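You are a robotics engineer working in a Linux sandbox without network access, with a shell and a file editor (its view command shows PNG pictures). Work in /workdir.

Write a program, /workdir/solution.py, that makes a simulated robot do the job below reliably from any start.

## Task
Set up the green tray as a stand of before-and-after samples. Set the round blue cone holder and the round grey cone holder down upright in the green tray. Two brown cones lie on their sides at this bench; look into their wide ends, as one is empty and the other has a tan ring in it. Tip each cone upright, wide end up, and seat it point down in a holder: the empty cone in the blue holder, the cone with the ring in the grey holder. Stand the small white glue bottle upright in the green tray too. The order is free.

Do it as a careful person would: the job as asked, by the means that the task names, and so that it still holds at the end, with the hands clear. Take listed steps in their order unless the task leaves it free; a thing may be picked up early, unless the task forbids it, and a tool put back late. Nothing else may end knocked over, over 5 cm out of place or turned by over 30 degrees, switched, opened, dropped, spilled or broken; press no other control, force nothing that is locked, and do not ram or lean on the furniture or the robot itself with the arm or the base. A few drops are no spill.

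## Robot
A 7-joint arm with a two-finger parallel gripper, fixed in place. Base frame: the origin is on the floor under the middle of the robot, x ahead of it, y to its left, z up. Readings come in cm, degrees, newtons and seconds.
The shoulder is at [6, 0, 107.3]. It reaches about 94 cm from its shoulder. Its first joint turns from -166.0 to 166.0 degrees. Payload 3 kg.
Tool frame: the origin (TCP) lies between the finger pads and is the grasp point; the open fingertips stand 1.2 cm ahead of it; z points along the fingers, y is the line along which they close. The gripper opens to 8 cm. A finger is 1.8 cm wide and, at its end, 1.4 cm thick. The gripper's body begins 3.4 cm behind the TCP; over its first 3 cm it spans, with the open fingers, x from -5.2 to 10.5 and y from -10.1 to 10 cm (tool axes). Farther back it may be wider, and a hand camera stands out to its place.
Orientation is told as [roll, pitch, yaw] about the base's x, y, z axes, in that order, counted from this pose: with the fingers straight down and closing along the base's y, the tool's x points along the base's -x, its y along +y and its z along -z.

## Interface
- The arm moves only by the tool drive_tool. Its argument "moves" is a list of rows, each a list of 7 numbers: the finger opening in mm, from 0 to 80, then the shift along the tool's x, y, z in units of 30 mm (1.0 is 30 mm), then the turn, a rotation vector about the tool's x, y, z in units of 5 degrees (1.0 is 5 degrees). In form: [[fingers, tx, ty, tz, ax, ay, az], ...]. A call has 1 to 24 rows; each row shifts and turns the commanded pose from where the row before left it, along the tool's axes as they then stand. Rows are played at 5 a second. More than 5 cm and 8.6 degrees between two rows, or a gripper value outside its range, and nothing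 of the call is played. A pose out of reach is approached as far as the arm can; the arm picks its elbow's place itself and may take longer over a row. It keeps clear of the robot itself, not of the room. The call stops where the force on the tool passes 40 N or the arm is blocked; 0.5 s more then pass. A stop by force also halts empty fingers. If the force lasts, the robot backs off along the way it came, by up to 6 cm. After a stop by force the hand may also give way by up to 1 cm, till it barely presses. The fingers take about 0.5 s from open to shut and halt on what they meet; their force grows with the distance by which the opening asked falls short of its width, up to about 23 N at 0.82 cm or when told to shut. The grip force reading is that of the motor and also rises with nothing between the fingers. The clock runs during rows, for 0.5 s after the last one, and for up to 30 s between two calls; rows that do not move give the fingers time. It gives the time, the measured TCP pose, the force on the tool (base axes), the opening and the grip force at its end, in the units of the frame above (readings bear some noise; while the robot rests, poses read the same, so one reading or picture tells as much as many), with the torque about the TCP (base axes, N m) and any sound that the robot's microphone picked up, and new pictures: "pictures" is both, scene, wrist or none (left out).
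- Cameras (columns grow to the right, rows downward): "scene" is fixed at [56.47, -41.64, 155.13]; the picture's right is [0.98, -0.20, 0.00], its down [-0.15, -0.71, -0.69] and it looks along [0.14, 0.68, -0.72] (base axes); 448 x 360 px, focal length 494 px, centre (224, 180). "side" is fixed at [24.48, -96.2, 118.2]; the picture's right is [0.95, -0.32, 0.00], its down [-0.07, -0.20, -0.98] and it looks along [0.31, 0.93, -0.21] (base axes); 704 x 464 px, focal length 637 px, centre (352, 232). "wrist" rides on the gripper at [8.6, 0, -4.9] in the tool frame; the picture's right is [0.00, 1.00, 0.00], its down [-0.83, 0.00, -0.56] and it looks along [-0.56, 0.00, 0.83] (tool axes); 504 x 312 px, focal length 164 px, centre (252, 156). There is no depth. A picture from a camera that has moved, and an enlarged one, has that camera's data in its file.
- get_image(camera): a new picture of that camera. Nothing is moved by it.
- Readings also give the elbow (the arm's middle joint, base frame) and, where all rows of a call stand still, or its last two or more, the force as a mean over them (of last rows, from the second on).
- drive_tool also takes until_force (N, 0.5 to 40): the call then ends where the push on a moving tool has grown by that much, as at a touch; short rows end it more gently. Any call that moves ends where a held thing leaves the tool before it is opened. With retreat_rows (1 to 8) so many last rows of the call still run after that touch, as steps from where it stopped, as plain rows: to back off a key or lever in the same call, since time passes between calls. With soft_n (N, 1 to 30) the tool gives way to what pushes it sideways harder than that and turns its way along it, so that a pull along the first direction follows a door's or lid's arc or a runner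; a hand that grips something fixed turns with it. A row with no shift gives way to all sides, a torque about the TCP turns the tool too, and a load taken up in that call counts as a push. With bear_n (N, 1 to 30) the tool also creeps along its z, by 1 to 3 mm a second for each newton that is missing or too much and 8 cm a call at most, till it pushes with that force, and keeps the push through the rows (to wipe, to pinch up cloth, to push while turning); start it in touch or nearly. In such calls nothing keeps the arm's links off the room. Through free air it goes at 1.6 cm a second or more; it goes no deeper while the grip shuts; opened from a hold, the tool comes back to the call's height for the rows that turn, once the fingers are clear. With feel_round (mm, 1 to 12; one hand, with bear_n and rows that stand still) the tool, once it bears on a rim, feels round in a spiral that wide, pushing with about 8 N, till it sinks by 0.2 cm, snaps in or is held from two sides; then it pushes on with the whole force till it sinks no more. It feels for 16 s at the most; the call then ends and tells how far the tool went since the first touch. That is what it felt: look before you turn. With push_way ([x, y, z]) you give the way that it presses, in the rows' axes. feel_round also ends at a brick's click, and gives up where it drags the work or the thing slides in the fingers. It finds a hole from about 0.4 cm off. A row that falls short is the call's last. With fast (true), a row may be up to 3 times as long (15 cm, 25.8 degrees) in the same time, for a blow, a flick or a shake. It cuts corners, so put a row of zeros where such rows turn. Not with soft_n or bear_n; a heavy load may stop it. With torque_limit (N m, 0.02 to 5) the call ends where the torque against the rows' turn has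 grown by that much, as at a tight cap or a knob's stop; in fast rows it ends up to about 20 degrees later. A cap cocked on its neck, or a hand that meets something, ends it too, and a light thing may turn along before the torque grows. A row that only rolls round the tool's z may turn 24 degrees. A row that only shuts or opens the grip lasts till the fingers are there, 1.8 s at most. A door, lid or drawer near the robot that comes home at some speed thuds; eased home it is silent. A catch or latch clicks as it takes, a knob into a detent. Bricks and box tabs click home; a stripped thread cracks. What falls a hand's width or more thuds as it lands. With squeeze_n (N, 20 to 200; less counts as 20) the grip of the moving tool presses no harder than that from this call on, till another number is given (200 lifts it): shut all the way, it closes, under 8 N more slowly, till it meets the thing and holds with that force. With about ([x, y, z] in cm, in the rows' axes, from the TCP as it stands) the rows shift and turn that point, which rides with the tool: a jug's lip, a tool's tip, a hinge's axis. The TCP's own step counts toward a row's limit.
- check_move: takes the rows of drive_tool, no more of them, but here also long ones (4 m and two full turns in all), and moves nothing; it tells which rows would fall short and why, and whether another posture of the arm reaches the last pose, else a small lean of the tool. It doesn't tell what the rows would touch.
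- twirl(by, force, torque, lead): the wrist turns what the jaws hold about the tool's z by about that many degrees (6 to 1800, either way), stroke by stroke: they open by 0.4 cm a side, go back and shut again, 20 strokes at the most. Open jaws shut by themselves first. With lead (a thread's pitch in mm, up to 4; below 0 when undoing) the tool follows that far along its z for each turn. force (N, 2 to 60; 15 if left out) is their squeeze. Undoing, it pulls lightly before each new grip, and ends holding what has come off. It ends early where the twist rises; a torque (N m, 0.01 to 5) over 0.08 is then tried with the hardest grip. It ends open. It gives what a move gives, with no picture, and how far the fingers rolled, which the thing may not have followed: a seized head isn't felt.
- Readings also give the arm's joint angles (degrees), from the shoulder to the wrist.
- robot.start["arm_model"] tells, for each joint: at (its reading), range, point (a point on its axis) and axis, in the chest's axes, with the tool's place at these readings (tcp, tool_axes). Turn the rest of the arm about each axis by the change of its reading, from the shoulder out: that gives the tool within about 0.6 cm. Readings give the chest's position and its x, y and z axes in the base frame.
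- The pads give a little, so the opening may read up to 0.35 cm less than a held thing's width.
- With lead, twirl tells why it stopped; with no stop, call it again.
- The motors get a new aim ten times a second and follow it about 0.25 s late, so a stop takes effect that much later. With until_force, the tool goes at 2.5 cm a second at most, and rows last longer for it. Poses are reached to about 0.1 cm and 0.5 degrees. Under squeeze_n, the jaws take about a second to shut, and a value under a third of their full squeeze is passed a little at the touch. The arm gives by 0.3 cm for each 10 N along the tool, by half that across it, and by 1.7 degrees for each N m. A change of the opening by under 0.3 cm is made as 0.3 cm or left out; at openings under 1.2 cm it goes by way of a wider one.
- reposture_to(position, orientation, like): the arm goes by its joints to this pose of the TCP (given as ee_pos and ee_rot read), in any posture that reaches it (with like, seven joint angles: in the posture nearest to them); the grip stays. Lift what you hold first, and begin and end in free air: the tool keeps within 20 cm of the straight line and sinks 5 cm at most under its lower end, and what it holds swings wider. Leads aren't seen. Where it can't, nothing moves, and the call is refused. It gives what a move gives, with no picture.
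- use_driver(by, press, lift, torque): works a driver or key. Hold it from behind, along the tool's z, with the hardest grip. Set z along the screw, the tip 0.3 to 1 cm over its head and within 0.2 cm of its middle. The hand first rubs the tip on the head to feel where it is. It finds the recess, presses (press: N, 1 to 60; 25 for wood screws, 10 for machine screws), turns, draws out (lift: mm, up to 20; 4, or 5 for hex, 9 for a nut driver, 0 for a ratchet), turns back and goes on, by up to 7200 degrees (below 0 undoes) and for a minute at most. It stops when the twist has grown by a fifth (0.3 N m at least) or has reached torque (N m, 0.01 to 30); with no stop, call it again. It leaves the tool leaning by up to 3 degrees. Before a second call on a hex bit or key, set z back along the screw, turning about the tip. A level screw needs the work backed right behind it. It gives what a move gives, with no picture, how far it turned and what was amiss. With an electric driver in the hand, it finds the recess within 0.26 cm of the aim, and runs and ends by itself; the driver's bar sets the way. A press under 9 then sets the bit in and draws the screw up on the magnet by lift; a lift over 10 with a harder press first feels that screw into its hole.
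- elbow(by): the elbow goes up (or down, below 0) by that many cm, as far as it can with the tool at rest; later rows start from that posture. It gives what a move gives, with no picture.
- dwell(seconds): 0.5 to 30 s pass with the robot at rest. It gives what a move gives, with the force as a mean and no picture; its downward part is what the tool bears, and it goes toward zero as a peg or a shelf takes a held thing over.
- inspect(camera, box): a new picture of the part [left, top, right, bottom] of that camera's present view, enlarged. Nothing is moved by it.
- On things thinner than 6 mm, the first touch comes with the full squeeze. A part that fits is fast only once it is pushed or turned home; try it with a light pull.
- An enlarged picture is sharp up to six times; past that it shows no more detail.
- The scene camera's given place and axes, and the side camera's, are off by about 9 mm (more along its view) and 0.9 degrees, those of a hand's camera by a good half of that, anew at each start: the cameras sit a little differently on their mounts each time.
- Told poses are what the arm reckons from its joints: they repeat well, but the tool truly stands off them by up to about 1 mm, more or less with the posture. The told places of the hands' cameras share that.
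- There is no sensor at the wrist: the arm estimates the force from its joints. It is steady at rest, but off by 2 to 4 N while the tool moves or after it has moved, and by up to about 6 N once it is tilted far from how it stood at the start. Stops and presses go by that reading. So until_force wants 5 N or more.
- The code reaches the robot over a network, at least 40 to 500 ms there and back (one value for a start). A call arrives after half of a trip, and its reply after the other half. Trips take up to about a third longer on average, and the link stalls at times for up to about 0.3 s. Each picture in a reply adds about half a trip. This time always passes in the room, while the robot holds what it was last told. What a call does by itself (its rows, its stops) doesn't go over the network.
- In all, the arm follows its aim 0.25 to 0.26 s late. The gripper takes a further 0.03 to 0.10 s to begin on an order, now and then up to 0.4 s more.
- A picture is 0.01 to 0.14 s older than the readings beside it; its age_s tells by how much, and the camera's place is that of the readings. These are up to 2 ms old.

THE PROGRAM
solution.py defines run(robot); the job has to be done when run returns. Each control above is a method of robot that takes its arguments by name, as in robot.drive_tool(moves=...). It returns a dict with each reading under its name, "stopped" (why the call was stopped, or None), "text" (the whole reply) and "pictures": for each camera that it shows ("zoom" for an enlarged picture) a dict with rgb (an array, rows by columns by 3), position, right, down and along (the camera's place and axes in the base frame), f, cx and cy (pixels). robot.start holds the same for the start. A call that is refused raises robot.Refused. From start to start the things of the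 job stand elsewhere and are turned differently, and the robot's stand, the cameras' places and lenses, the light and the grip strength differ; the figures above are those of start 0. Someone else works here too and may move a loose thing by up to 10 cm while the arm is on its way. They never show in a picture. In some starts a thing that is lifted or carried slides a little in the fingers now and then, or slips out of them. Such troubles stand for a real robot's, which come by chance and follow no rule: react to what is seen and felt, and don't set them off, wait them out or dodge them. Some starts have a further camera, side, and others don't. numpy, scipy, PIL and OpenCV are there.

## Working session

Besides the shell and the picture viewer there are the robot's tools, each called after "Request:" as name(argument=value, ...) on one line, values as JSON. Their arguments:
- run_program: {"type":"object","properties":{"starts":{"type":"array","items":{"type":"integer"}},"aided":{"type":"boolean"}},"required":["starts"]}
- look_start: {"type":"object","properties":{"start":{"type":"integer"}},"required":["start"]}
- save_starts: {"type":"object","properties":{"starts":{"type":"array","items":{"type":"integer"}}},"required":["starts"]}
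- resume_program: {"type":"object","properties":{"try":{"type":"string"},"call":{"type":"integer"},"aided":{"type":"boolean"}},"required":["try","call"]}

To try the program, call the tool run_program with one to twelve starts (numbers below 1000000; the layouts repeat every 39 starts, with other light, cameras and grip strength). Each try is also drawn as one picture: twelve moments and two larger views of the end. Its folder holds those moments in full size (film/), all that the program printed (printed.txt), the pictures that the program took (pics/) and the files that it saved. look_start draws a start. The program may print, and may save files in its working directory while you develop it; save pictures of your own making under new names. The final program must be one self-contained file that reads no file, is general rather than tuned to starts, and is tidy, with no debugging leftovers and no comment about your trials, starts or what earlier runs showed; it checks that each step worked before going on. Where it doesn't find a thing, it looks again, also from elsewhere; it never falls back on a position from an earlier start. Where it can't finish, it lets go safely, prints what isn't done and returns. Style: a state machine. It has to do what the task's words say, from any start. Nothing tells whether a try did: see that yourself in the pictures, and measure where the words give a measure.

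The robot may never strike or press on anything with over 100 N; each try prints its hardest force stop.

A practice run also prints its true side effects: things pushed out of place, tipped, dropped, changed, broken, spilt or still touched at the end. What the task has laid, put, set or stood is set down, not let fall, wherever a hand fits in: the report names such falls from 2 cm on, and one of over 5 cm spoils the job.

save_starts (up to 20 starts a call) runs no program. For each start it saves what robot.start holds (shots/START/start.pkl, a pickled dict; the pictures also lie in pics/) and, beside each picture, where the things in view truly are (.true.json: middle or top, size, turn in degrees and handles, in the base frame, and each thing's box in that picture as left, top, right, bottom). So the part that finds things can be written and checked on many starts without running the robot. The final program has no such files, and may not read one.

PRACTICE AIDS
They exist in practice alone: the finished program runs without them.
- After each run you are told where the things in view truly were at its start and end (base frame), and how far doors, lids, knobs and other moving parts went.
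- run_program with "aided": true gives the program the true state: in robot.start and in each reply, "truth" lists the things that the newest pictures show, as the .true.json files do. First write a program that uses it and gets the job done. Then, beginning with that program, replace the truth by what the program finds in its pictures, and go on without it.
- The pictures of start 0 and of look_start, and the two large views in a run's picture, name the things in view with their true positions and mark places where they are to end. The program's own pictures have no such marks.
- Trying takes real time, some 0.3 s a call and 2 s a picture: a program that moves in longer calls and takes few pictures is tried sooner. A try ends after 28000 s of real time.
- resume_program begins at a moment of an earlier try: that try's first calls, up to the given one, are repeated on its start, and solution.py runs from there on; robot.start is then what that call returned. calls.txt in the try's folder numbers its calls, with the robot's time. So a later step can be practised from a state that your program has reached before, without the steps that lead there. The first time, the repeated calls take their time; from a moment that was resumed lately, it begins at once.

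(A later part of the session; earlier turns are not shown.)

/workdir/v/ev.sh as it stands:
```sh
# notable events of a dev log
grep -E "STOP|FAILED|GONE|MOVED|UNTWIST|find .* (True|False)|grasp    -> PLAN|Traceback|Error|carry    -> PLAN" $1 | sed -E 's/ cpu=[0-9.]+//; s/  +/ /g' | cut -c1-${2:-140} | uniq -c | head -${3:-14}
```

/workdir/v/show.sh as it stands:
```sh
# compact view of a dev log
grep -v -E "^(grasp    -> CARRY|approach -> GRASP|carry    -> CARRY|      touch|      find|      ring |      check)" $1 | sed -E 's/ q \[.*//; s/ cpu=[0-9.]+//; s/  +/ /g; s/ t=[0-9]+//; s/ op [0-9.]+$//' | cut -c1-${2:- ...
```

Request:
run_program(starts=[10,16,19,20,21,22,23,24,25,26,27,28], aided=true)

```text
start 10: the program ran to its end; ended at 413 s after 238 calls; force stops 0; side effects: none; picture: runs/017_start10/film.png
truly, at the start (base frame, cm): cone holder middle [42.8, 72.2, 77.6], turned 80.0 degrees; green packing tray top [11.9, 72.4, 75.4], turned 180.0 degrees; cone holder middle [33.0, 61.0, 77.6], turned 0.0 degrees; brown cone middle [45.2, 59.6, 76.8], turned 75.0 degrees; blue cone holder top [42.8, 72.2, 75.5], turned 80.0 degrees; finished cone middle [17.4, 79.7, 77.2], turned -5.0 degrees; grey cone holder top [33.0, 61.0, 75.5], turned 0.0 degrees; glue bottle middle [56.0, 72.5, 80.4], turned -173.0 degrees; black backpack middle [-14.2, 79.6, 82.5], turned 0.0 degrees; drill quill middle [-42.0, 68.0, 102.0], slid to -0.0 (shut 0.0, open 4.6); backpack strap middle [-11.2, 53.6, 67.6]; drill feed lever middle [-35.3, 73.7, 111.5], turned to -0.0 degrees (shut 0.0, open 75.0); drill chuck middle [-42.0, 68.0, 95.0], turned to 0.0 degrees (shut 0.0, open 360.0); backpack strap middle [-19.7, 53.5, 64.6]; green packing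 tray middle [11.9, 72.4, 77.5], turned 180.0 degrees; drill cable middle [-17.8, 60.1, 58.5]
truly, at the end (base frame, cm): cone holder middle [17.2, 64.0, 78.0], turned 138.0 degrees; green packing tray top [11.9, 72.4, 75.4], turned 180.0 degrees; cone holder middle [6.3, 80.6, 78.0], turned -31.0 degrees; brown cone middle [17.2, 64.0, 80.8], turned 138.0 degrees; blue cone holder top [17.2, 64.0, 75.9], turned 138.0 degrees; finished cone middle [17.3, 79.7, 77.2], turned -5.0 degrees; grey cone holder top [6.3, 80.6, 75.9], turned -31.0 degrees; glue bottle middle [6.4, 64.1, 80.8], turned 36.0 degrees; green packing tray middle [11.9, 72.4, 77.5], turned 180.0 degrees; black backpack middle [-14.2, 79.6, 82.5], turned 0.0 degrees; marker pen middle [-2.5, 109.2, 115.4], turned -4.0 degrees; tied cable coil middle [4.0, 96.5, 75.8], turned -60.0 degrees; orange box middle [10.0, 110.7, 117.0], turned 6.0 degrees; blue label box middle [19.5, 111.5, 115.9], turned 6.0 degrees; drill feed lever middle [-35.3, 73.7, 111.5], turned to -0.0 degrees (shut 0.0, open 75.0); marker pen middle [32.5, 108.8, 115.4], turned 3.0 degrees
truly, parts that move: drill quill slides from 0 (shut) to 46 (open) mm: -0 at the start, -0 to -0 on the way, -0 at the end; drill feed lever turns from 0 (shut) to 75 (open) degrees: -0 at the start, -0 to -0 on the way, -0 at the end; drill chuck turns from 0 (shut) to 360 (open) degrees: 0 at the start, 0 to 0 on the way, 0 at the end
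The glue bottle slipped out of the fingers.
Not in place: ring cone

start 16: the program ran to its end; ended at 263 s after 134 calls; force stops 0; side effects: none; picture: runs/017_start16/film.png
truly, at the start (base frame, cm): cone holder middle [59.0, 71.0, 77.6], turned 90.0 degrees; green packing tray top [13.0, 66.0, 75.4], turned 0.0 degrees; cone holder middle [36.3, 79.8, 77.6], turned -50.0 degrees; brown cone middle [45.2, 54.6, 76.8], turned 75.0 degrees; blue cone holder top [59.0, 71.0, 75.5], turned 90.0 degrees; finished cone middle [7.6, 58.7, 77.2], turned 175.0 degrees; grey cone holder top [36.3, 79.8, 75.5], turned -50.0 degrees; glue bottle middle [56.9, 61.3, 80.4], turned 177.0 degrees; green packing tray middle [13.0, 66.0, 77.5], turned 0.0 degrees
truly, at the end (base frame, cm): cone holder middle [13.0, 57.8, 78.0], turned 127.0 degrees; green packing tray top [13.0, 66.0, 75.4], turned 0.0 degrees; cone holder middle [7.5, 74.2, 78.0], turned -31.0 degrees; brown cone middle [13.0, 57.8, 80.8], turned 127.0 degrees; blue cone holder top [13.0, 57.8, 75.9], turned 127.0 degrees; finished cone middle [7.5, 74.2, 80.8], turned -151.0 degrees; grey cone holder top [7.5, 74.2, 75.9], turned -31.0 degrees; glue bottle middle [13.0, 66.0, 80.8], turned -84.0 degrees; green packing tray middle [13.0, 66.0, 77.5], turned 0.0 degrees; black backpack middle [-14.2, 74.6, 82.5], turned 0.0 degrees; tied cable coil middle [4.0, 91.5, 75.8], turned -60.0 degrees; orange box middle [10.0, 105.7, 117.0], turned 6.0 degrees; marker pen middle [-2.5, 104.2, 115.4], turned -4.0 degrees; blue label box middle [19.5, 106.5, 115.9], turned 6.0 degrees
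The stand of samples is set up.

start 19: the program ran to its end; ended at 266 s after 131 calls; force stops 0; side effects: none; picture: runs/017_start19/film.png
truly, at the start (base frame, cm): cone holder middle [46.9, 73.2, 77.6], turned -88.0 degrees; green packing tray top [13.0, 71.0, 75.4], turned 0.0 degrees; cone holder middle [33.0, 61.0, 77.6], turned 0.0 degrees; brown cone middle [45.2, 59.6, 76.8], turned 75.0 degrees; blue cone holder top [46.9, 73.2, 75.5], turned -88.0 degrees; finished cone middle [7.6, 63.7, 77.2], turned 175.0 degrees; grey cone holder top [33.0, 61.0, 75.5], turned 0.0 degrees; glue bottle middle [58.2, 71.7, 80.4], turned -161.0 degrees
truly, at the end (base frame, cm): cone holder middle [12.8, 62.9, 78.0], turned -39.0 degrees; green packing tray top [13.0, 71.0, 75.4], turned 0.0 degrees; cone holder middle [7.5, 79.1, 78.0], turned -32.0 degrees; brown cone middle [12.8, 62.9, 80.8], turned 141.0 degrees; blue cone holder top [12.8, 62.9, 75.9], turned -39.0 degrees; finished cone middle [7.5, 79.1, 80.8], turned -152.0 degrees; grey cone holder top [7.5, 79.1, 75.9], turned -32.0 degrees; glue bottle middle [13.0, 71.1, 80.8], turned -94.0 degrees; green packing tray middle [13.0, 71.0, 77.5], turned 0.0 degrees; black backpack middle [-14.2, 79.6, 82.5], turned 0.0 degrees; tied cable coil middle [4.0, 96.5, 75.8], turned -60.0 degrees; orange box middle [10.0, 110.7, 117.0], turned 6.0 degrees; marker pen middle [-2.5, 109.2, 115.4], turned -4.0 degrees; blue label box middle [19.5, 111.5, 115.9], turned 6.0 degrees; marker pen middle [32.5, 108.8, 115.4], turned 3.0 degrees
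The stand of samples is set up.

start 20: the program ran to its end; ended at 312 s after 170 calls; force stops 0; side effects: none; picture: runs/017_start20/film.png
truly, at the start (base frame, cm): cone holder middle [40.8, 74.5, 77.6], turned 122.0 degrees; green packing tray top [13.0, 66.0, 75.4], turned 0.0 degrees; cone holder middle [33.0, 56.0, 77.6], turned 0.0 degrees; brown cone middle [45.2, 54.6, 76.8], turned 75.0 degrees; blue cone holder top [40.8, 74.5, 75.5], turned 122.0 degrees; finished cone middle [7.6, 58.7, 77.2], turned 175.0 degrees; grey cone holder top [33.0, 56.0, 75.5], turned 0.0 degrees; glue bottle middle [58.5, 72.0, 80.4], turned 111.0 degrees; green packing tray middle [13.0, 66.0, 77.5], turned 0.0 degrees; backpack strap middle [-11.2, 48.6, 67.6]
truly, at the end (base frame, cm): cone holder middle [18.8, 74.3, 78.0], turned -160.0 degrees; green packing tray top [13.0, 66.0, 75.4], turned 0.0 degrees; cone holder middle [19.1, 57.8, 78.0], turned 18.0 degrees; brown cone middle [18.8, 74.3, 80.8], turned 140.0 degrees; blue cone holder top [18.8, 74.3, 75.9], turned -160.0 degrees; finished cone middle [19.1, 57.8, 80.8], turned -102.0 degrees; grey cone holder top [19.1, 57.8, 75.9], turned 18.0 degrees; glue bottle middle [7.4, 74.1, 80.8], turned 176.0 degrees; green packing tray middle [13.0, 66.0, 77.5], turned 0.0 degrees; black backpack middle [-14.2, 74.6, 82.5], turned 0.0 degrees; tied cable coil middle [4.0, 91.5, 75.8], turned -60.0 degrees; orange box middle [10.0, 105.7, 117.0], turned 6.0 degrees; marker pen middle [-2.5, 104.2, 115.4], turned -4.0 degrees; blue label box middle [19.5, 106.5, 115.9], turned 6.0 degrees; marker pen middle [32.5, 103.8, 115.4], turned 3.0 degrees
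The glue bottle slipped out of the fingers.
The stand of samples is set up.

start 21: the program ran to its end; ended at 289 s after 144 calls; force stops 0; side effects: none; picture: runs/017_start21/film.png
truly, at the start (base frame, cm): cone holder middle [37.3, 79.0, 77.6], turned -19.0 degrees; green packing tray top [13.0, 71.0, 75.4], turned 0.0 degrees; cone holder middle [33.0, 61.0, 77.6], turned 0.0 degrees; brown cone middle [45.2, 59.6, 76.8], turned 75.0 degrees; blue cone holder top [37.3, 79.0, 75.5], turned -19.0 degrees; finished cone middle [7.6, 63.7, 77.2], turned 175.0 degrees; grey cone holder top [33.0, 61.0, 75.5], turned 0.0 degrees; glue bottle middle [48.6, 75.1, 80.4], turned -53.0 degrees
truly, at the end (base frame, cm): cone holder middle [13.1, 63.0, 78.0], turned 20.0 degrees; green packing tray top [13.0, 71.0, 75.4], turned 0.0 degrees; cone holder middle [18.7, 79.2, 78.0], turned 18.0 degrees; brown cone middle [13.1, 63.0, 80.8], turned 140.0 degrees; blue cone holder top [13.1, 63.0, 75.9], turned 20.0 degrees; finished cone middle [18.7, 79.2, 80.8], turned -162.0 degrees; glue bottle middle [13.1, 71.0, 80.8], turned -71.0 degrees; green packing tray middle [13.0, 71.0, 77.5], turned 0.0 degrees; black backpack middle [-14.2, 79.6, 82.5], turned 0.0 degrees; tied cable coil middle [4.0, 96.5, 75.8], turned -60.0 degrees; orange box middle [10.0, 110.7, 117.0], turned 6.0 degrees; marker pen middle [-2.5, 109.2, 115.4], turned -4.0 degrees; blue label box middle [19.5, 111.5, 115.9], turned 6.0 degrees; marker pen middle [32.5, 108.8, 115.4], turned 3.0 degrees
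truly, parts that move: drill feed lever turns from 0 (shut) to 75 (open) degrees: -0 at the start, -0 to -0 on the way, -0 at the end
The stand of samples is set up.

start 22: the program ran to its end; ended at 256 s after 154 calls; force stops 0; side effects: none; picture: runs/017_start22/film.png
truly, at the start (base frame, cm): cone holder middle [43.3, 68.8, 77.6], turned -42.0 degrees; green packing tray top [13.0, 66.0, 75.4], turned 0.0 degrees; cone holder middle [33.0, 56.0, 77.6], turned 0.0 degrees; brown cone middle [45.2, 54.6, 76.8], turned 75.0 degrees; blue cone holder top [43.3, 68.8, 75.5], turned -42.0 degrees; finished cone middle [7.6, 58.7, 77.2], turned 175.0 degrees; grey cone holder top [33.0, 56.0, 75.5], turned 0.0 degrees; glue bottle middle [66.1, 53.8, 80.4], turned 0.0 degrees; green packing tray middle [13.0, 66.0, 77.5], turned 0.0 degrees
truly, at the end (base frame, cm): cone holder middle [18.6, 74.4, 78.0], turned -41.0 degrees; green packing tray top [13.0, 66.0, 75.4], turned 0.0 degrees; cone holder middle [18.7, 57.9, 78.0], turned -42.0 degrees; brown cone middle [18.6, 74.4, 80.8], turned -161.0 degrees; blue cone holder top [18.6, 74.4, 75.9], turned -41.0 degrees; finished cone middle [18.7, 57.9, 80.8], turned -102.0 degrees; grey cone holder top [18.7, 57.9, 75.9], turned -42.0 degrees; glue bottle middle [7.5, 74.2, 80.8], turned 90.0 degrees; green packing tray middle [13.0, 66.0, 77.5], turned 0.0 degrees; black backpack middle [-14.2, 74.6, 82.5], turned 0.0 degrees; tied cable coil middle [4.0, 91.5, 75.8], turned -60.0 degrees; orange box middle [10.0, 105.7, 117.0], turned 6.0 degrees; marker pen middle [-2.5, 104.2, 115.4], turned -4.0 degrees; blue label box middle [19.5, 106.5, 115.9], turned 6.0 degrees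; marker pen middle [32.5, 103.8, 115.4], turned 3.0 degrees
truly, parts that move: drill feed lever turns from 0 (shut) to 75 (open) degrees: -0 at the start, -0 to -0 on the way, -0 at the end
The stand of samples is set up.

start 23: the program ran to its end; ended at 290 s after 163 calls; force stops 0; side effects: none; picture: runs/017_start23/film.png
truly, at the start (base frame, cm): cone holder middle [92.7, 27.2, 77.6], turned -61.0 degrees; green packing tray top [55.9, 37.5, 75.4], turned -45.0 degrees; cone holder middle [78.1, 30.2, 77.6], turned -38.0 degrees; brown cone middle [70.6, 6.6, 76.8], turned 30.0 degrees; blue cone holder top [92.7, 27.2, 75.5], turned -61.0 degrees; finished cone middle [46.9, 36.1, 77.2], turned 130.0 degrees; grey cone holder top [78.1, 30.2, 75.5], turned -38.0 degrees; glue bottle middle [89.8, 7.1, 80.4], turned -112.0 degrees; green packing tray middle [55.9, 37.5, 77.5], turned -45.0 degrees; backpack strap middle [26.4, 42.3, 67.6]; black backpack middle [42.7, 62.8, 82.5], turned -45.0 degrees
truly, at the end (base frame, cm): cone holder middle [65.5, 39.3, 78.0], turned -26.0 degrees; green packing tray top [55.9, 37.5, 75.4], turned -45.0 degrees; cone holder middle [54.4, 27.7, 78.0], turned -27.0 degrees; brown cone middle [65.5, 39.3, 80.8], turned 154.0 degrees; blue cone holder top [65.5, 39.3, 75.9], turned -26.0 degrees; finished cone middle [54.4, 27.7, 80.8], turned -147.0 degrees; grey cone holder top [54.4, 27.7, 75.9], turned -27.0 degrees; glue bottle middle [55.8, 37.5, 80.8], turned 132.0 degrees; green packing tray middle [55.9, 37.5, 77.5], turned -45.0 degrees; black backpack middle [42.7, 62.8, 82.5], turned -45.0 degrees; tied cable coil middle [67.5, 61.9, 75.8], turned -105.0 degrees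; orange box middle [81.8, 67.7, 117.0], turned -39.0 degrees; marker pen middle [71.9, 75.4, 115.4], turned -49.0 degrees; blue label box middle [89.1, 61.5, 115.9], turned -39.0 degrees; marker pen middle [96.4, 50.4, 115.4], turned -42.0 degrees
The stand of samples is set up.

start 24: the program ran to its end; ended at 329 s after 171 calls; force stops 0; side effects: none; picture: runs/017_start24/film.png
truly, at the start (base frame, cm): cone holder middle [85.7, 39.1, 77.6], turned 151.0 degrees; green packing tray top [55.8, 37.5, 75.4], turned -45.0 degrees; cone holder middle [62.9, 16.3, 77.6], turned -45.0 degrees; brown cone middle [70.6, 6.7, 76.8], turned 30.0 degrees; blue cone holder top [85.7, 39.1, 75.5], turned 151.0 degrees; finished cone middle [46.9, 36.2, 77.2], turned 130.0 degrees; grey cone holder top [62.9, 16.3, 75.5], turned -45.0 degrees; glue bottle middle [92.5, -0.5, 80.4], turned -104.0 degrees; green packing tray middle [55.8, 37.5, 77.5], turned -45.0 degrees
truly, at the end (base frame, cm): cone holder middle [50.0, 31.7, 78.0], turned -176.0 degrees; green packing tray top [55.9, 37.5, 75.4], turned -45.0 degrees; cone holder middle [61.7, 43.2, 78.0], turned -139.0 degrees; brown cone middle [50.0, 31.7, 80.8], turned -176.0 degrees; blue cone holder top [50.0, 31.7, 75.9], turned -176.0 degrees; finished cone middle [61.7, 43.2, 80.8], turned 161.0 degrees; grey cone holder top [61.7, 43.2, 75.9], turned -139.0 degrees; glue bottle middle [55.8, 37.4, 80.8], turned 51.0 degrees; green packing tray middle [55.9, 37.5, 77.5], turned -45.0 degrees; black backpack middle [42.7, 62.8, 82.5], turned -45.0 degrees; tied cable coil middle [67.5, 61.9, 75.8], turned -105.0 degrees; orange box middle [81.8, 67.7, 117.0], turned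 -39.0 degrees; marker pen middle [71.9, 75.5, 115.4], turned -49.0 degrees; blue label box middle [89.1, 61.6, 115.9], turned -39.0 degrees; marker pen middle [96.4, 50.5, 115.4], turned -42.0 degrees
truly, parts that move: drill feed lever turns from 0 (shut) to 75 (open) degrees: -0 at the start, -0 to -0 on the way, -0 at the end
The stand of samples is set up.

start 25: the program ran to its end; ended at 337 s after 192 calls; force stops 0; side effects: none; picture: runs/017_start25/film.png
truly, at the start (base frame, cm): cone holder middle [45.1, 67.9, 77.6], turned 115.0 degrees; green packing tray top [13.0, 66.0, 75.4], turned 0.0 degrees; cone holder middle [33.0, 56.0, 77.6], turned 0.0 degrees; brown cone middle [45.2, 54.6, 76.8], turned 75.0 degrees; blue cone holder top [45.1, 67.9, 75.5], turned 115.0 degrees; finished cone middle [7.6, 58.7, 77.2], turned 175.0 degrees; grey cone holder top [33.0, 56.0, 75.5], turned 0.0 degrees; glue bottle middle [66.2, 61.4, 80.4], turned 86.0 degrees; green packing tray middle [13.0, 66.0, 77.5], turned 0.0 degrees; black backpack middle [-14.2, 74.6, 82.5], turned 0.0 degrees; backpack strap middle [-11.2, 48.6, 67.6]
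truly, at the end (base frame, cm): cone holder middle [13.0, 57.8, 78.0], turned 151.0 degrees; green packing tray top [13.0, 66.0, 75.4], turned 0.0 degrees; cone holder middle [19.2, 74.2, 78.0], turned 21.0 degrees; brown cone middle [13.0, 57.8, 80.8], turned 151.0 degrees; blue cone holder top [13.0, 57.8, 75.9], turned 151.0 degrees; finished cone middle [19.2, 74.2, 80.8], turned 141.0 degrees; grey cone holder top [19.2, 74.2, 75.9], turned 21.0 degrees; glue bottle middle [7.4, 66.0, 80.8], turned -44.0 degrees; green packing tray middle [13.0, 66.0, 77.5], turned 0.0 degrees; black backpack middle [-14.2, 74.6, 82.5], turned 0.0 degrees; tied cable coil middle [4.0, 91.5, 75.8], turned -60.0 degrees; orange box middle [10.0, 105.7, 117.0], turned 6.0 degrees; marker pen middle [-2.5, 104.2, 115.4], turned -4.0 degrees; blue label box middle [19.5, 106.5, 115.9], turned 6.0 degrees; marker pen middle [32.5, 103.8, 115.4], turned 3.0 degrees
truly, parts that move: drill feed lever turns from 0 (shut) to 75 (open) degrees: -0 at the start, -0 to -0 on the way, -0 at the end
The stand of samples is set up.

start 26: the program ran to its end; ended at 228 s after 130 calls; force stops 0; side effects: none; picture: runs/017_start26/film.png
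truly, at the start (base frame, cm): cone holder middle [91.2, 24.2, 77.6], turned 126.0 degrees; green packing tray top [59.4, 41.0, 75.4], turned -45.0 degrees; cone holder middle [66.5, 19.8, 77.6], turned -45.0 degrees; brown cone middle [74.2, 10.2, 76.8], turned 30.0 degrees; blue cone holder top [91.2, 24.2, 75.5], turned 126.0 degrees; finished cone middle [50.4, 39.7, 77.2], turned 130.0 degrees; grey cone holder top [66.5, 19.8, 75.5], turned -45.0 degrees; glue bottle middle [91.0, 9.0, 80.4], turned 175.0 degrees
truly, at the end (base frame, cm): cone holder middle [53.6, 35.4, 78.0], turned 166.0 degrees; green packing tray top [59.4, 41.0, 75.4], turned -45.0 degrees; cone holder middle [61.1, 50.8, 78.0], turned -78.0 degrees; brown cone middle [53.6, 35.4, 80.8], turned 106.0 degrees; blue cone holder top [53.6, 35.4, 75.9], turned 166.0 degrees; finished cone middle [61.1, 50.8, 80.8], turned 162.0 degrees; grey cone holder top [61.1, 50.8, 75.9], turned -78.0 degrees; glue bottle middle [59.4, 41.2, 80.8], turned -128.0 degrees; green packing tray middle [59.4, 41.0, 77.5], turned -45.0 degrees; black backpack middle [46.3, 66.3, 82.5], turned -45.0 degrees; tied cable coil middle [71.1, 65.4, 75.8], turned -105.0 degrees; marker pen middle [99.9, 54.0, 115.4], turned -42.0 degrees
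The stand of samples is set up.

start 27: the program ran to its end; ended at 233 s after 105 calls; force stops 0; side effects: none; picture: runs/017_start27/film.png
truly, at the start (base frame, cm): cone holder middle [75.6, 45.3, 77.6], turned 27.0 degrees; green packing tray top [53.3, 35.1, 75.4], turned 136.0 degrees; cone holder middle [62.9, 16.3, 77.6], turned -45.0 degrees; brown cone middle [70.6, 6.6, 76.8], turned 30.0 degrees; blue cone holder top [75.6, 45.3, 75.5], turned 27.0 degrees; finished cone middle [62.3, 36.5, 77.2], turned -49.0 degrees; grey cone holder top [62.9, 16.3, 75.5], turned -45.0 degrees; glue bottle middle [82.9, -6.3, 80.4], turned 79.0 degrees; green packing tray middle [53.3, 35.1, 77.5], turned 136.0 degrees; black backpack middle [42.7, 62.8, 82.5], turned -45.0 degrees; backpack strap middle [26.4, 42.3, 67.6]; drill feed lever middle [23.6, 73.5, 111.5], turned to -0.0 degrees (shut 0.0, open 75.0)
truly, at the end (base frame, cm): cone holder middle [51.7, 25.2, 78.0], turned 87.0 degrees; green packing tray top [53.3, 35.1, 75.4], turned 136.0 degrees; cone holder middle [43.5, 33.1, 78.0], turned -18.0 degrees; brown cone middle [51.7, 25.2, 80.8], turned 87.0 degrees; blue cone holder top [51.7, 25.2, 75.9], turned 87.0 degrees; finished cone middle [62.4, 36.6, 77.2], turned -49.0 degrees; grey cone holder top [43.5, 33.1, 75.9], turned -18.0 degrees; glue bottle middle [55.0, 44.9, 80.8], turned 131.0 degrees; green packing tray middle [53.3, 35.1, 77.5], turned 136.0 degrees; black backpack middle [42.7, 62.8, 82.5], turned -45.0 degrees; tied cable coil middle [67.5, 61.9, 75.8], turned -105.0 degrees; marker pen middle [71.9, 75.4, 115.4], turned -49.0 degrees; orange box middle [81.8, 67.7, 117.0], turned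 -39.0 degrees
truly, parts that move: drill feed lever turns from 0 (shut) to 75 (open) degrees: -0 at the start, -0 to -0 on the way, -0 at the end
Not in place: ring cone

start 28: the program ran to its end; ended at 309 s after 174 calls; force stops 0; side effects: none; picture: runs/017_start28/film.png
truly, at the start (base frame, cm): cone holder middle [40.6, 72.5, 77.6], turned 31.0 degrees; green packing tray top [13.0, 66.0, 75.4], turned 0.0 degrees; cone holder middle [33.3, 59.5, 77.6], turned 91.0 degrees; brown cone middle [45.2, 54.6, 76.8], turned 75.0 degrees; blue cone holder top [40.6, 72.5, 75.5], turned 31.0 degrees; finished cone middle [7.6, 58.7, 77.2], turned 175.0 degrees; grey cone holder top [33.3, 59.5, 75.5], turned 91.0 degrees; glue bottle middle [56.1, 64.8, 80.4], turned 16.0 degrees; backpack strap middle [-11.2, 48.6, 67.6]; black backpack middle [-14.2, 74.6, 82.5], turned 0.0 degrees; backpack strap middle [-19.7, 48.5, 64.6]; drill feed lever middle [-35.3, 68.7, 111.5], turned to -0.0 degrees (shut 0.0, open 75.0); drill chuck middle [-42.0, 63.0, 95.0], turned to 0.0 degrees (shut 0.0, open 360.0); green packing tray middle [13.0, 66.0, 77.5], turned 0.0 degrees; drill cable middle [-17.8, 55.1, 58.5]
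truly, at the end (base frame, cm): cone holder middle [18.4, 74.3, 78.0], turned 77.0 degrees; green packing tray top [13.0, 66.0, 75.4], turned 0.0 degrees; cone holder middle [18.5, 57.9, 78.0], turned 76.0 degrees; brown cone middle [18.4, 74.3, 80.8], turned -163.0 degrees; blue cone holder top [18.4, 74.3, 75.9], turned 77.0 degrees; finished cone middle [18.5, 57.9, 80.8], turned -104.0 degrees; grey cone holder top [18.5, 57.9, 75.9], turned 76.0 degrees; glue bottle middle [7.3, 74.1, 80.8], turned 136.0 degrees; green packing tray middle [13.0, 66.0, 77.5], turned 0.0 degrees; black backpack middle [-14.2, 74.6, 82.5], turned 0.0 degrees; tied cable coil middle [4.0, 91.5, 75.8], turned -60.0 degrees; marker pen middle [-2.5, 104.2, 115.4], turned -4.0 degrees; orange box middle [10.0, 105.7, 117.0], turned 6.0 degrees; blue label box middle [19.5, 106.5, 115.9], turned 6.0 degrees; marker pen middle [32.5, 103.8, 115.4], turned 3.0 degrees
truly, parts that move: drill feed lever turns from 0 (shut) to 75 (open) degrees: -0 at the start, -0 to -0 on the way, -0 at the end; drill chuck turns from 0 (shut) to 360 (open) degrees: 0 at the start, 0 to 0 on the way, 0 at the end
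The grey holder slipped out of the fingers.
The blue holder slipped out of the fingers.
The stand of samples is set up.
```

```bash
cd /workdir; for s in 10 27; do echo "== $s"; bash v/show.sh runs/017_start$s/dev.txt 150 | head -60; done; grep -h -E "ring (first|second)" runs/017_start{10,27}/dev.txt
```

```text
== 10
 travel FAILED r79.7 a81 z100.0 tilt0 to161 from r73.2 a77 z100.0 tilt0 to-96
survey -> IDENTIFY pic=18 [ 0.16 -0.38 -0.14 -0.18 0.24 -0.32] 2838
 green tray [11.79 72.48 77.5 ] green err [-0.11 0.08 0. ] yaw -0 tilt 0/0
 grey holder [33.02 61.04 77.6 ] grey err [0.02 0.04 0. ] yaw 1 tilt 0/0
 blue holder [42.75 72.28 77.6 ] blue err [-0.05 0.08 0. ] yaw -13 tilt 0/0
 first cone [17.34 79.82 77.15] 
 second cone [45.22 59.7 76.75] 
 glue bottle [56.11 72.57 80.4 ] glue err [0.11 0.07 0. ] yaw -10 tilt 0/0
identify -> PLAN pic=20
plan -> APPROACH pic=20 grey holder final=1 | r66.7 a66 z79.1 tilt34 to114 | r80.5 a90 z79.5 tilt34 to60
 slid 0.09 0.8
carry -> PLACE pic=24 grey err [ 0. 0.06 -0.03] yaw -0 tilt 0/1
place -> PLAN pic=25 grey err [-0.01 0.04 0. ] yaw 1 tilt 0/0
plan -> APPROACH pic=25 ring cone final=0 | r76.0 a82 z79.8 tilt45 to-19 | r74.9 a69 z79.4 tilt45 to9
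 travel FAILED r74.9 a69 z80.9 tilt45 to9 from r76.1 a82 z80.8 tilt45 to-20
carry -> PLACE pic=28 ring err [ 0.06 0.04 -0.03] yaw -1 tilt 71/71
place -> PLAN pic=29 ring err [ 0.05 0.07 -0.06] yaw -0 tilt 71/71
plan -> APPROACH pic=29 ring cone final=0 | r76.1 a82 z79.8 tilt45 to-19 | r77.7 a69 z79.4 tilt45 to7
 UNTWIST [90. 26. -6. 83. 3. 71. -2.]
 travel FAILED r77.7 a69 z80.9 tilt45 to7 from r76.2 a82 z80.7 tilt45 to-20
carry -> PLACE pic=32 ring err [-0.04 0.06 -0.02] yaw -0 tilt 71/71
place -> PLAN pic=33 ring err [ 0.01 0.06 -0.06] yaw -0 tilt 71/71
plan -> APPROACH pic=33 ring cone final=0 | r76.1 a82 z79.8 tilt45 to-20 | r63.8 a65 z79.4 tilt45 to12
 UNTWIST [89. 26. -5. 83. 2. 71. -1.]
 travel FAILED r63.8 a65 z80.9 tilt45 to12 from r76.1 a82 z80.7 tilt45 to-20
carry -> PLACE pic=36 ring err [0.01 0.01 0. ] yaw -1 tilt 71/71
place -> PLAN pic=37 ring err [ 0.01 0.05 -0.03] yaw -0 tilt 71/71
plan -> APPROACH pic=37 blue holder final=1 | r80.9 a63 z78.7 tilt12 to4 | r65.2 a80 z79.1 tilt12 to60
 UNTWIST [90. 26. -5. 82. 2. 72. -1.]
 slid 0.13 1.9
carry -> PLACE pic=41 blue err [-0.08 -0.09 0.03] yaw 1 tilt 0/2
place -> PLAN pic=42 blue err [-0.01 -0.04 0. ] yaw -5 tilt 0/0
plan -> APPROACH pic=42 glue bottle final=1 | r87.9 a55 z79.3 tilt40 to-27 | r64.3 a90 z79.7 tilt40 to120
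 slid 0.40 2.0
 STOP stopped in row 5: the held thing left the tool; the commanded pose is now the measured one [0.2, 0.1, -0.7]
 travel FAILED r64.4 a90 z80.8 tilt42 to124 from r87.8 a55 z90.7 tilt40 to-27
carry -> PLAN pic=45
plan -> SEARCH pic=45 glue bottle final=1 | r87.7 a56 z78.9 tilt42 to-26 | r64.4 a90 z79.3 tilt42 to124
search -> PLAN pic=47
plan -> APPROACH pic=47 glue bottle final=1 | r87.2 a56 z79.3 tilt32 to-14 | r64.4 a90 z79.7 tilt32 to135
 slid 0.31 0.8
 slid 0.33 6.2
carry -> PLACE pic=52 glue err [-0.28 -0.01 0.49] yaw 9 tilt 0/2
place -> PLAN pic=53 glue err [-0.14 0.08 0. ] yaw 0 tilt 0/0
plan -> APPROACH pic=53 empty cone final=1 | r72.4 a53 z79.4 tilt45 to90 | r64.0 a80 z85.9 tilt32 to-6
carry -> PLACE pic=58 empty err [-0.02 0.11 -0.09] yaw 0 tilt 0/1
place -> PLAN pic=59 empty err [-0.05 0.08 -0.04] yaw -2 tilt 0/1
plan -> REVIEW pic=59 
review -> PLAN pic=61
plan -> LEAVE pic=61 
leave -> None pic=61 
== 27
survey -> IDENTIFY pic=7 [-0.24 0.13 -0.46 -0.02 -0.46 -0.34] 2997
 green tray [53.27 35.07 77.5 ] green err [-0.03 -0.03 0. ] yaw -0 tilt 0/None
 blue holder [75.58 45.28 77.6 ] blue err [-0.02 -0.02 0. ] yaw 1 tilt 0/0
 first cone [70.6 6.66 76.75] 
 second cone [62.34 36.54 77.15] 
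 grey holder [62.92 16.24 77.6 ] grey err [ 0.02 -0.06 0. ] yaw 1 tilt 0/0
 glue bottle [82.97 -6.35 80.4 ] glue err [ 0.07 -0.05 0. ] yaw 4 tilt 0/0
identify -> PLAN pic=9
plan -> APPROACH pic=9 grey holder final=1 | r59.2 a16 z78.9 tilt24 to135 | r50.1 a41 z79.3 tilt24 to135
carry -> PLACE pic=13 grey err [ 0.06 -0. -0.01] yaw 0 tilt 0/0
place -> PLAN pic=14 grey err [0.05 0.02 0. ] yaw 1 tilt 0/0
plan -> APPROACH pic=14 blue holder final=1 | r82.9 a33 z78.7 tilt12 to-7 | r52.1 a29 z79.1 tilt12 to60
carry -> PLACE pic=18 blue err [0. 0.08 0. ] yaw -0 tilt 0/0
place -> PLAN pic=19 blue err [-0.03 -0.08 0. ] yaw 0 tilt 0/0
plan -> APPROACH pic=19 glue bottle final=1 | r77.1 a-5 z79.3 tilt40 to43 | r66.2 a42 z79.7 tilt40 to45
carry -> PLACE pic=23 glue err [-0.01 -0.07 0.02] yaw 1 tilt 0/0
place -> PLAN pic=24 glue err [-0.05 -0.06 0. ] yaw 3 tilt 0/0
plan -> APPROACH pic=24 empty cone final=1 | r66.3 a2 z79.4 tilt45 to96 | r50.8 a29 z85.9 tilt32 to0
carry -> PLACE pic=28 empty err [-0. -0.02 -0.05] yaw 0 tilt 0/1
place -> PLAN pic=29 empty err [-0.14 -0. -0.02] yaw 2 tilt 0/0
plan -> REVIEW pic=29 
review -> PLAN pic=31
plan -> LEAVE pic=31 
leave -> None pic=31 
      ring first cone 0.31923676
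      ring second cone -1.4447141
      ring first cone -1.5770943
      ring second cone 0.49096847
```

```bash
cd /workdir; for s in 16 19 20 21 22 23 24 25 26 28; do echo "== $s"; bash v/ev.sh runs/017_start$s/dev.txt 130 10; done
```

```text
== 16
== 19
== 20
      1  find grey holder True grey err [0.14 0.01 0. ] yaw 1 tilt 0/0
      1  track grey holder MOVED grey err [0.14 0.01 0. ] yaw 1 tilt 0/0
      1 grasp -> PLAN t=83 pic=11 op 8.00
      1  STOP stopped in row 6: the held thing left the tool; the commanded pose is now the measured one [0.2, 0.7, 2.7]
      1  travel FAILED r74.0 a89 z81.2 tilt40 to50 from r89.0 a54 z95.4 tilt40 to-13
      1 carry -> PLAN t=166 pic=25 op 8.00 q [ 56 57 -2 59 -16 26 -155]
      1  find glue bottle True glue err [ 0.16 -0.01 0. ] yaw 5 tilt 0/0
== 21
      1  find glue bottle False 
      1  travel FAILED r81.3 a63 z88.6 tilt32 to-34 from r75.1 a74 z92.1 tilt55 to64
      1  travel FAILED r80.5 a59 z88.6 tilt32 to14 from r75.1 a74 z92.1 tilt55 to64
      1  UNTWIST [87. 23. -4. 86. 1. 70. -1.]
== 22
== 23
      1  find second cone False 
      1  find glue bottle False 
      1  travel FAILED r82.6 a18 z88.1 tilt42 to-8 from r68.4 a36 z89.0 tilt32 to171
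== 24
      1  find blue holder False 
      1  find second cone False 
      1  find grey holder False 
      1  track glue bottle MOVED glue err [1.33 0.11 0. ] yaw -24 tilt 0/0
      1  find glue bottle True glue err [-0.07 -0.05 0. ] yaw -4 tilt 0/0
      1  track glue bottle MOVED glue err [-0.07 -0.05 0. ] yaw -4 tilt 0/0
== 25
      1 grasp -> PLAN t=143 pic=22 op 7.99
      1  find ring cone False 
      1  track ring cone GONE ring err [-0.05 -0.17 -0.03] yaw -0 tilt 71/71
      1  find ring cone True ring err [-0.03 -0.09 -0.05] yaw 0 tilt 71/71
== 26
== 28
      1  STOP stopped in row 4: the held thing left the tool; the commanded pose is now the measured one [-0.3, 1.1, 2.1]
      1  travel FAILED r59.1 a78 z80.6 tilt0 to60 from r63.5 a67 z85.8 tilt0 to-7
      1 carry -> PLAN t=94 pic=12 op 7.96 q [ 44 26 25 107 -14 50 -74]
      1  find grey holder True grey err [-0.15 -0.07 0. ] yaw -3 tilt 0/0
      1  STOP stopped in row 6: the held thing left the tool; the commanded pose is now the measured one [1.1, 0.0, 1.2]
      1  travel FAILED r75.2 a80 z80.6 tilt12 to67 from r78.5 a70 z85.7 tilt12 to44
      1 carry -> PLAN t=229 pic=32 op 7.98 q [ 49 51 29 70 -16 55 -39]
      1  find blue holder True blue err [-0.13 -0.08 0. ] yaw -4 tilt 0/0
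```

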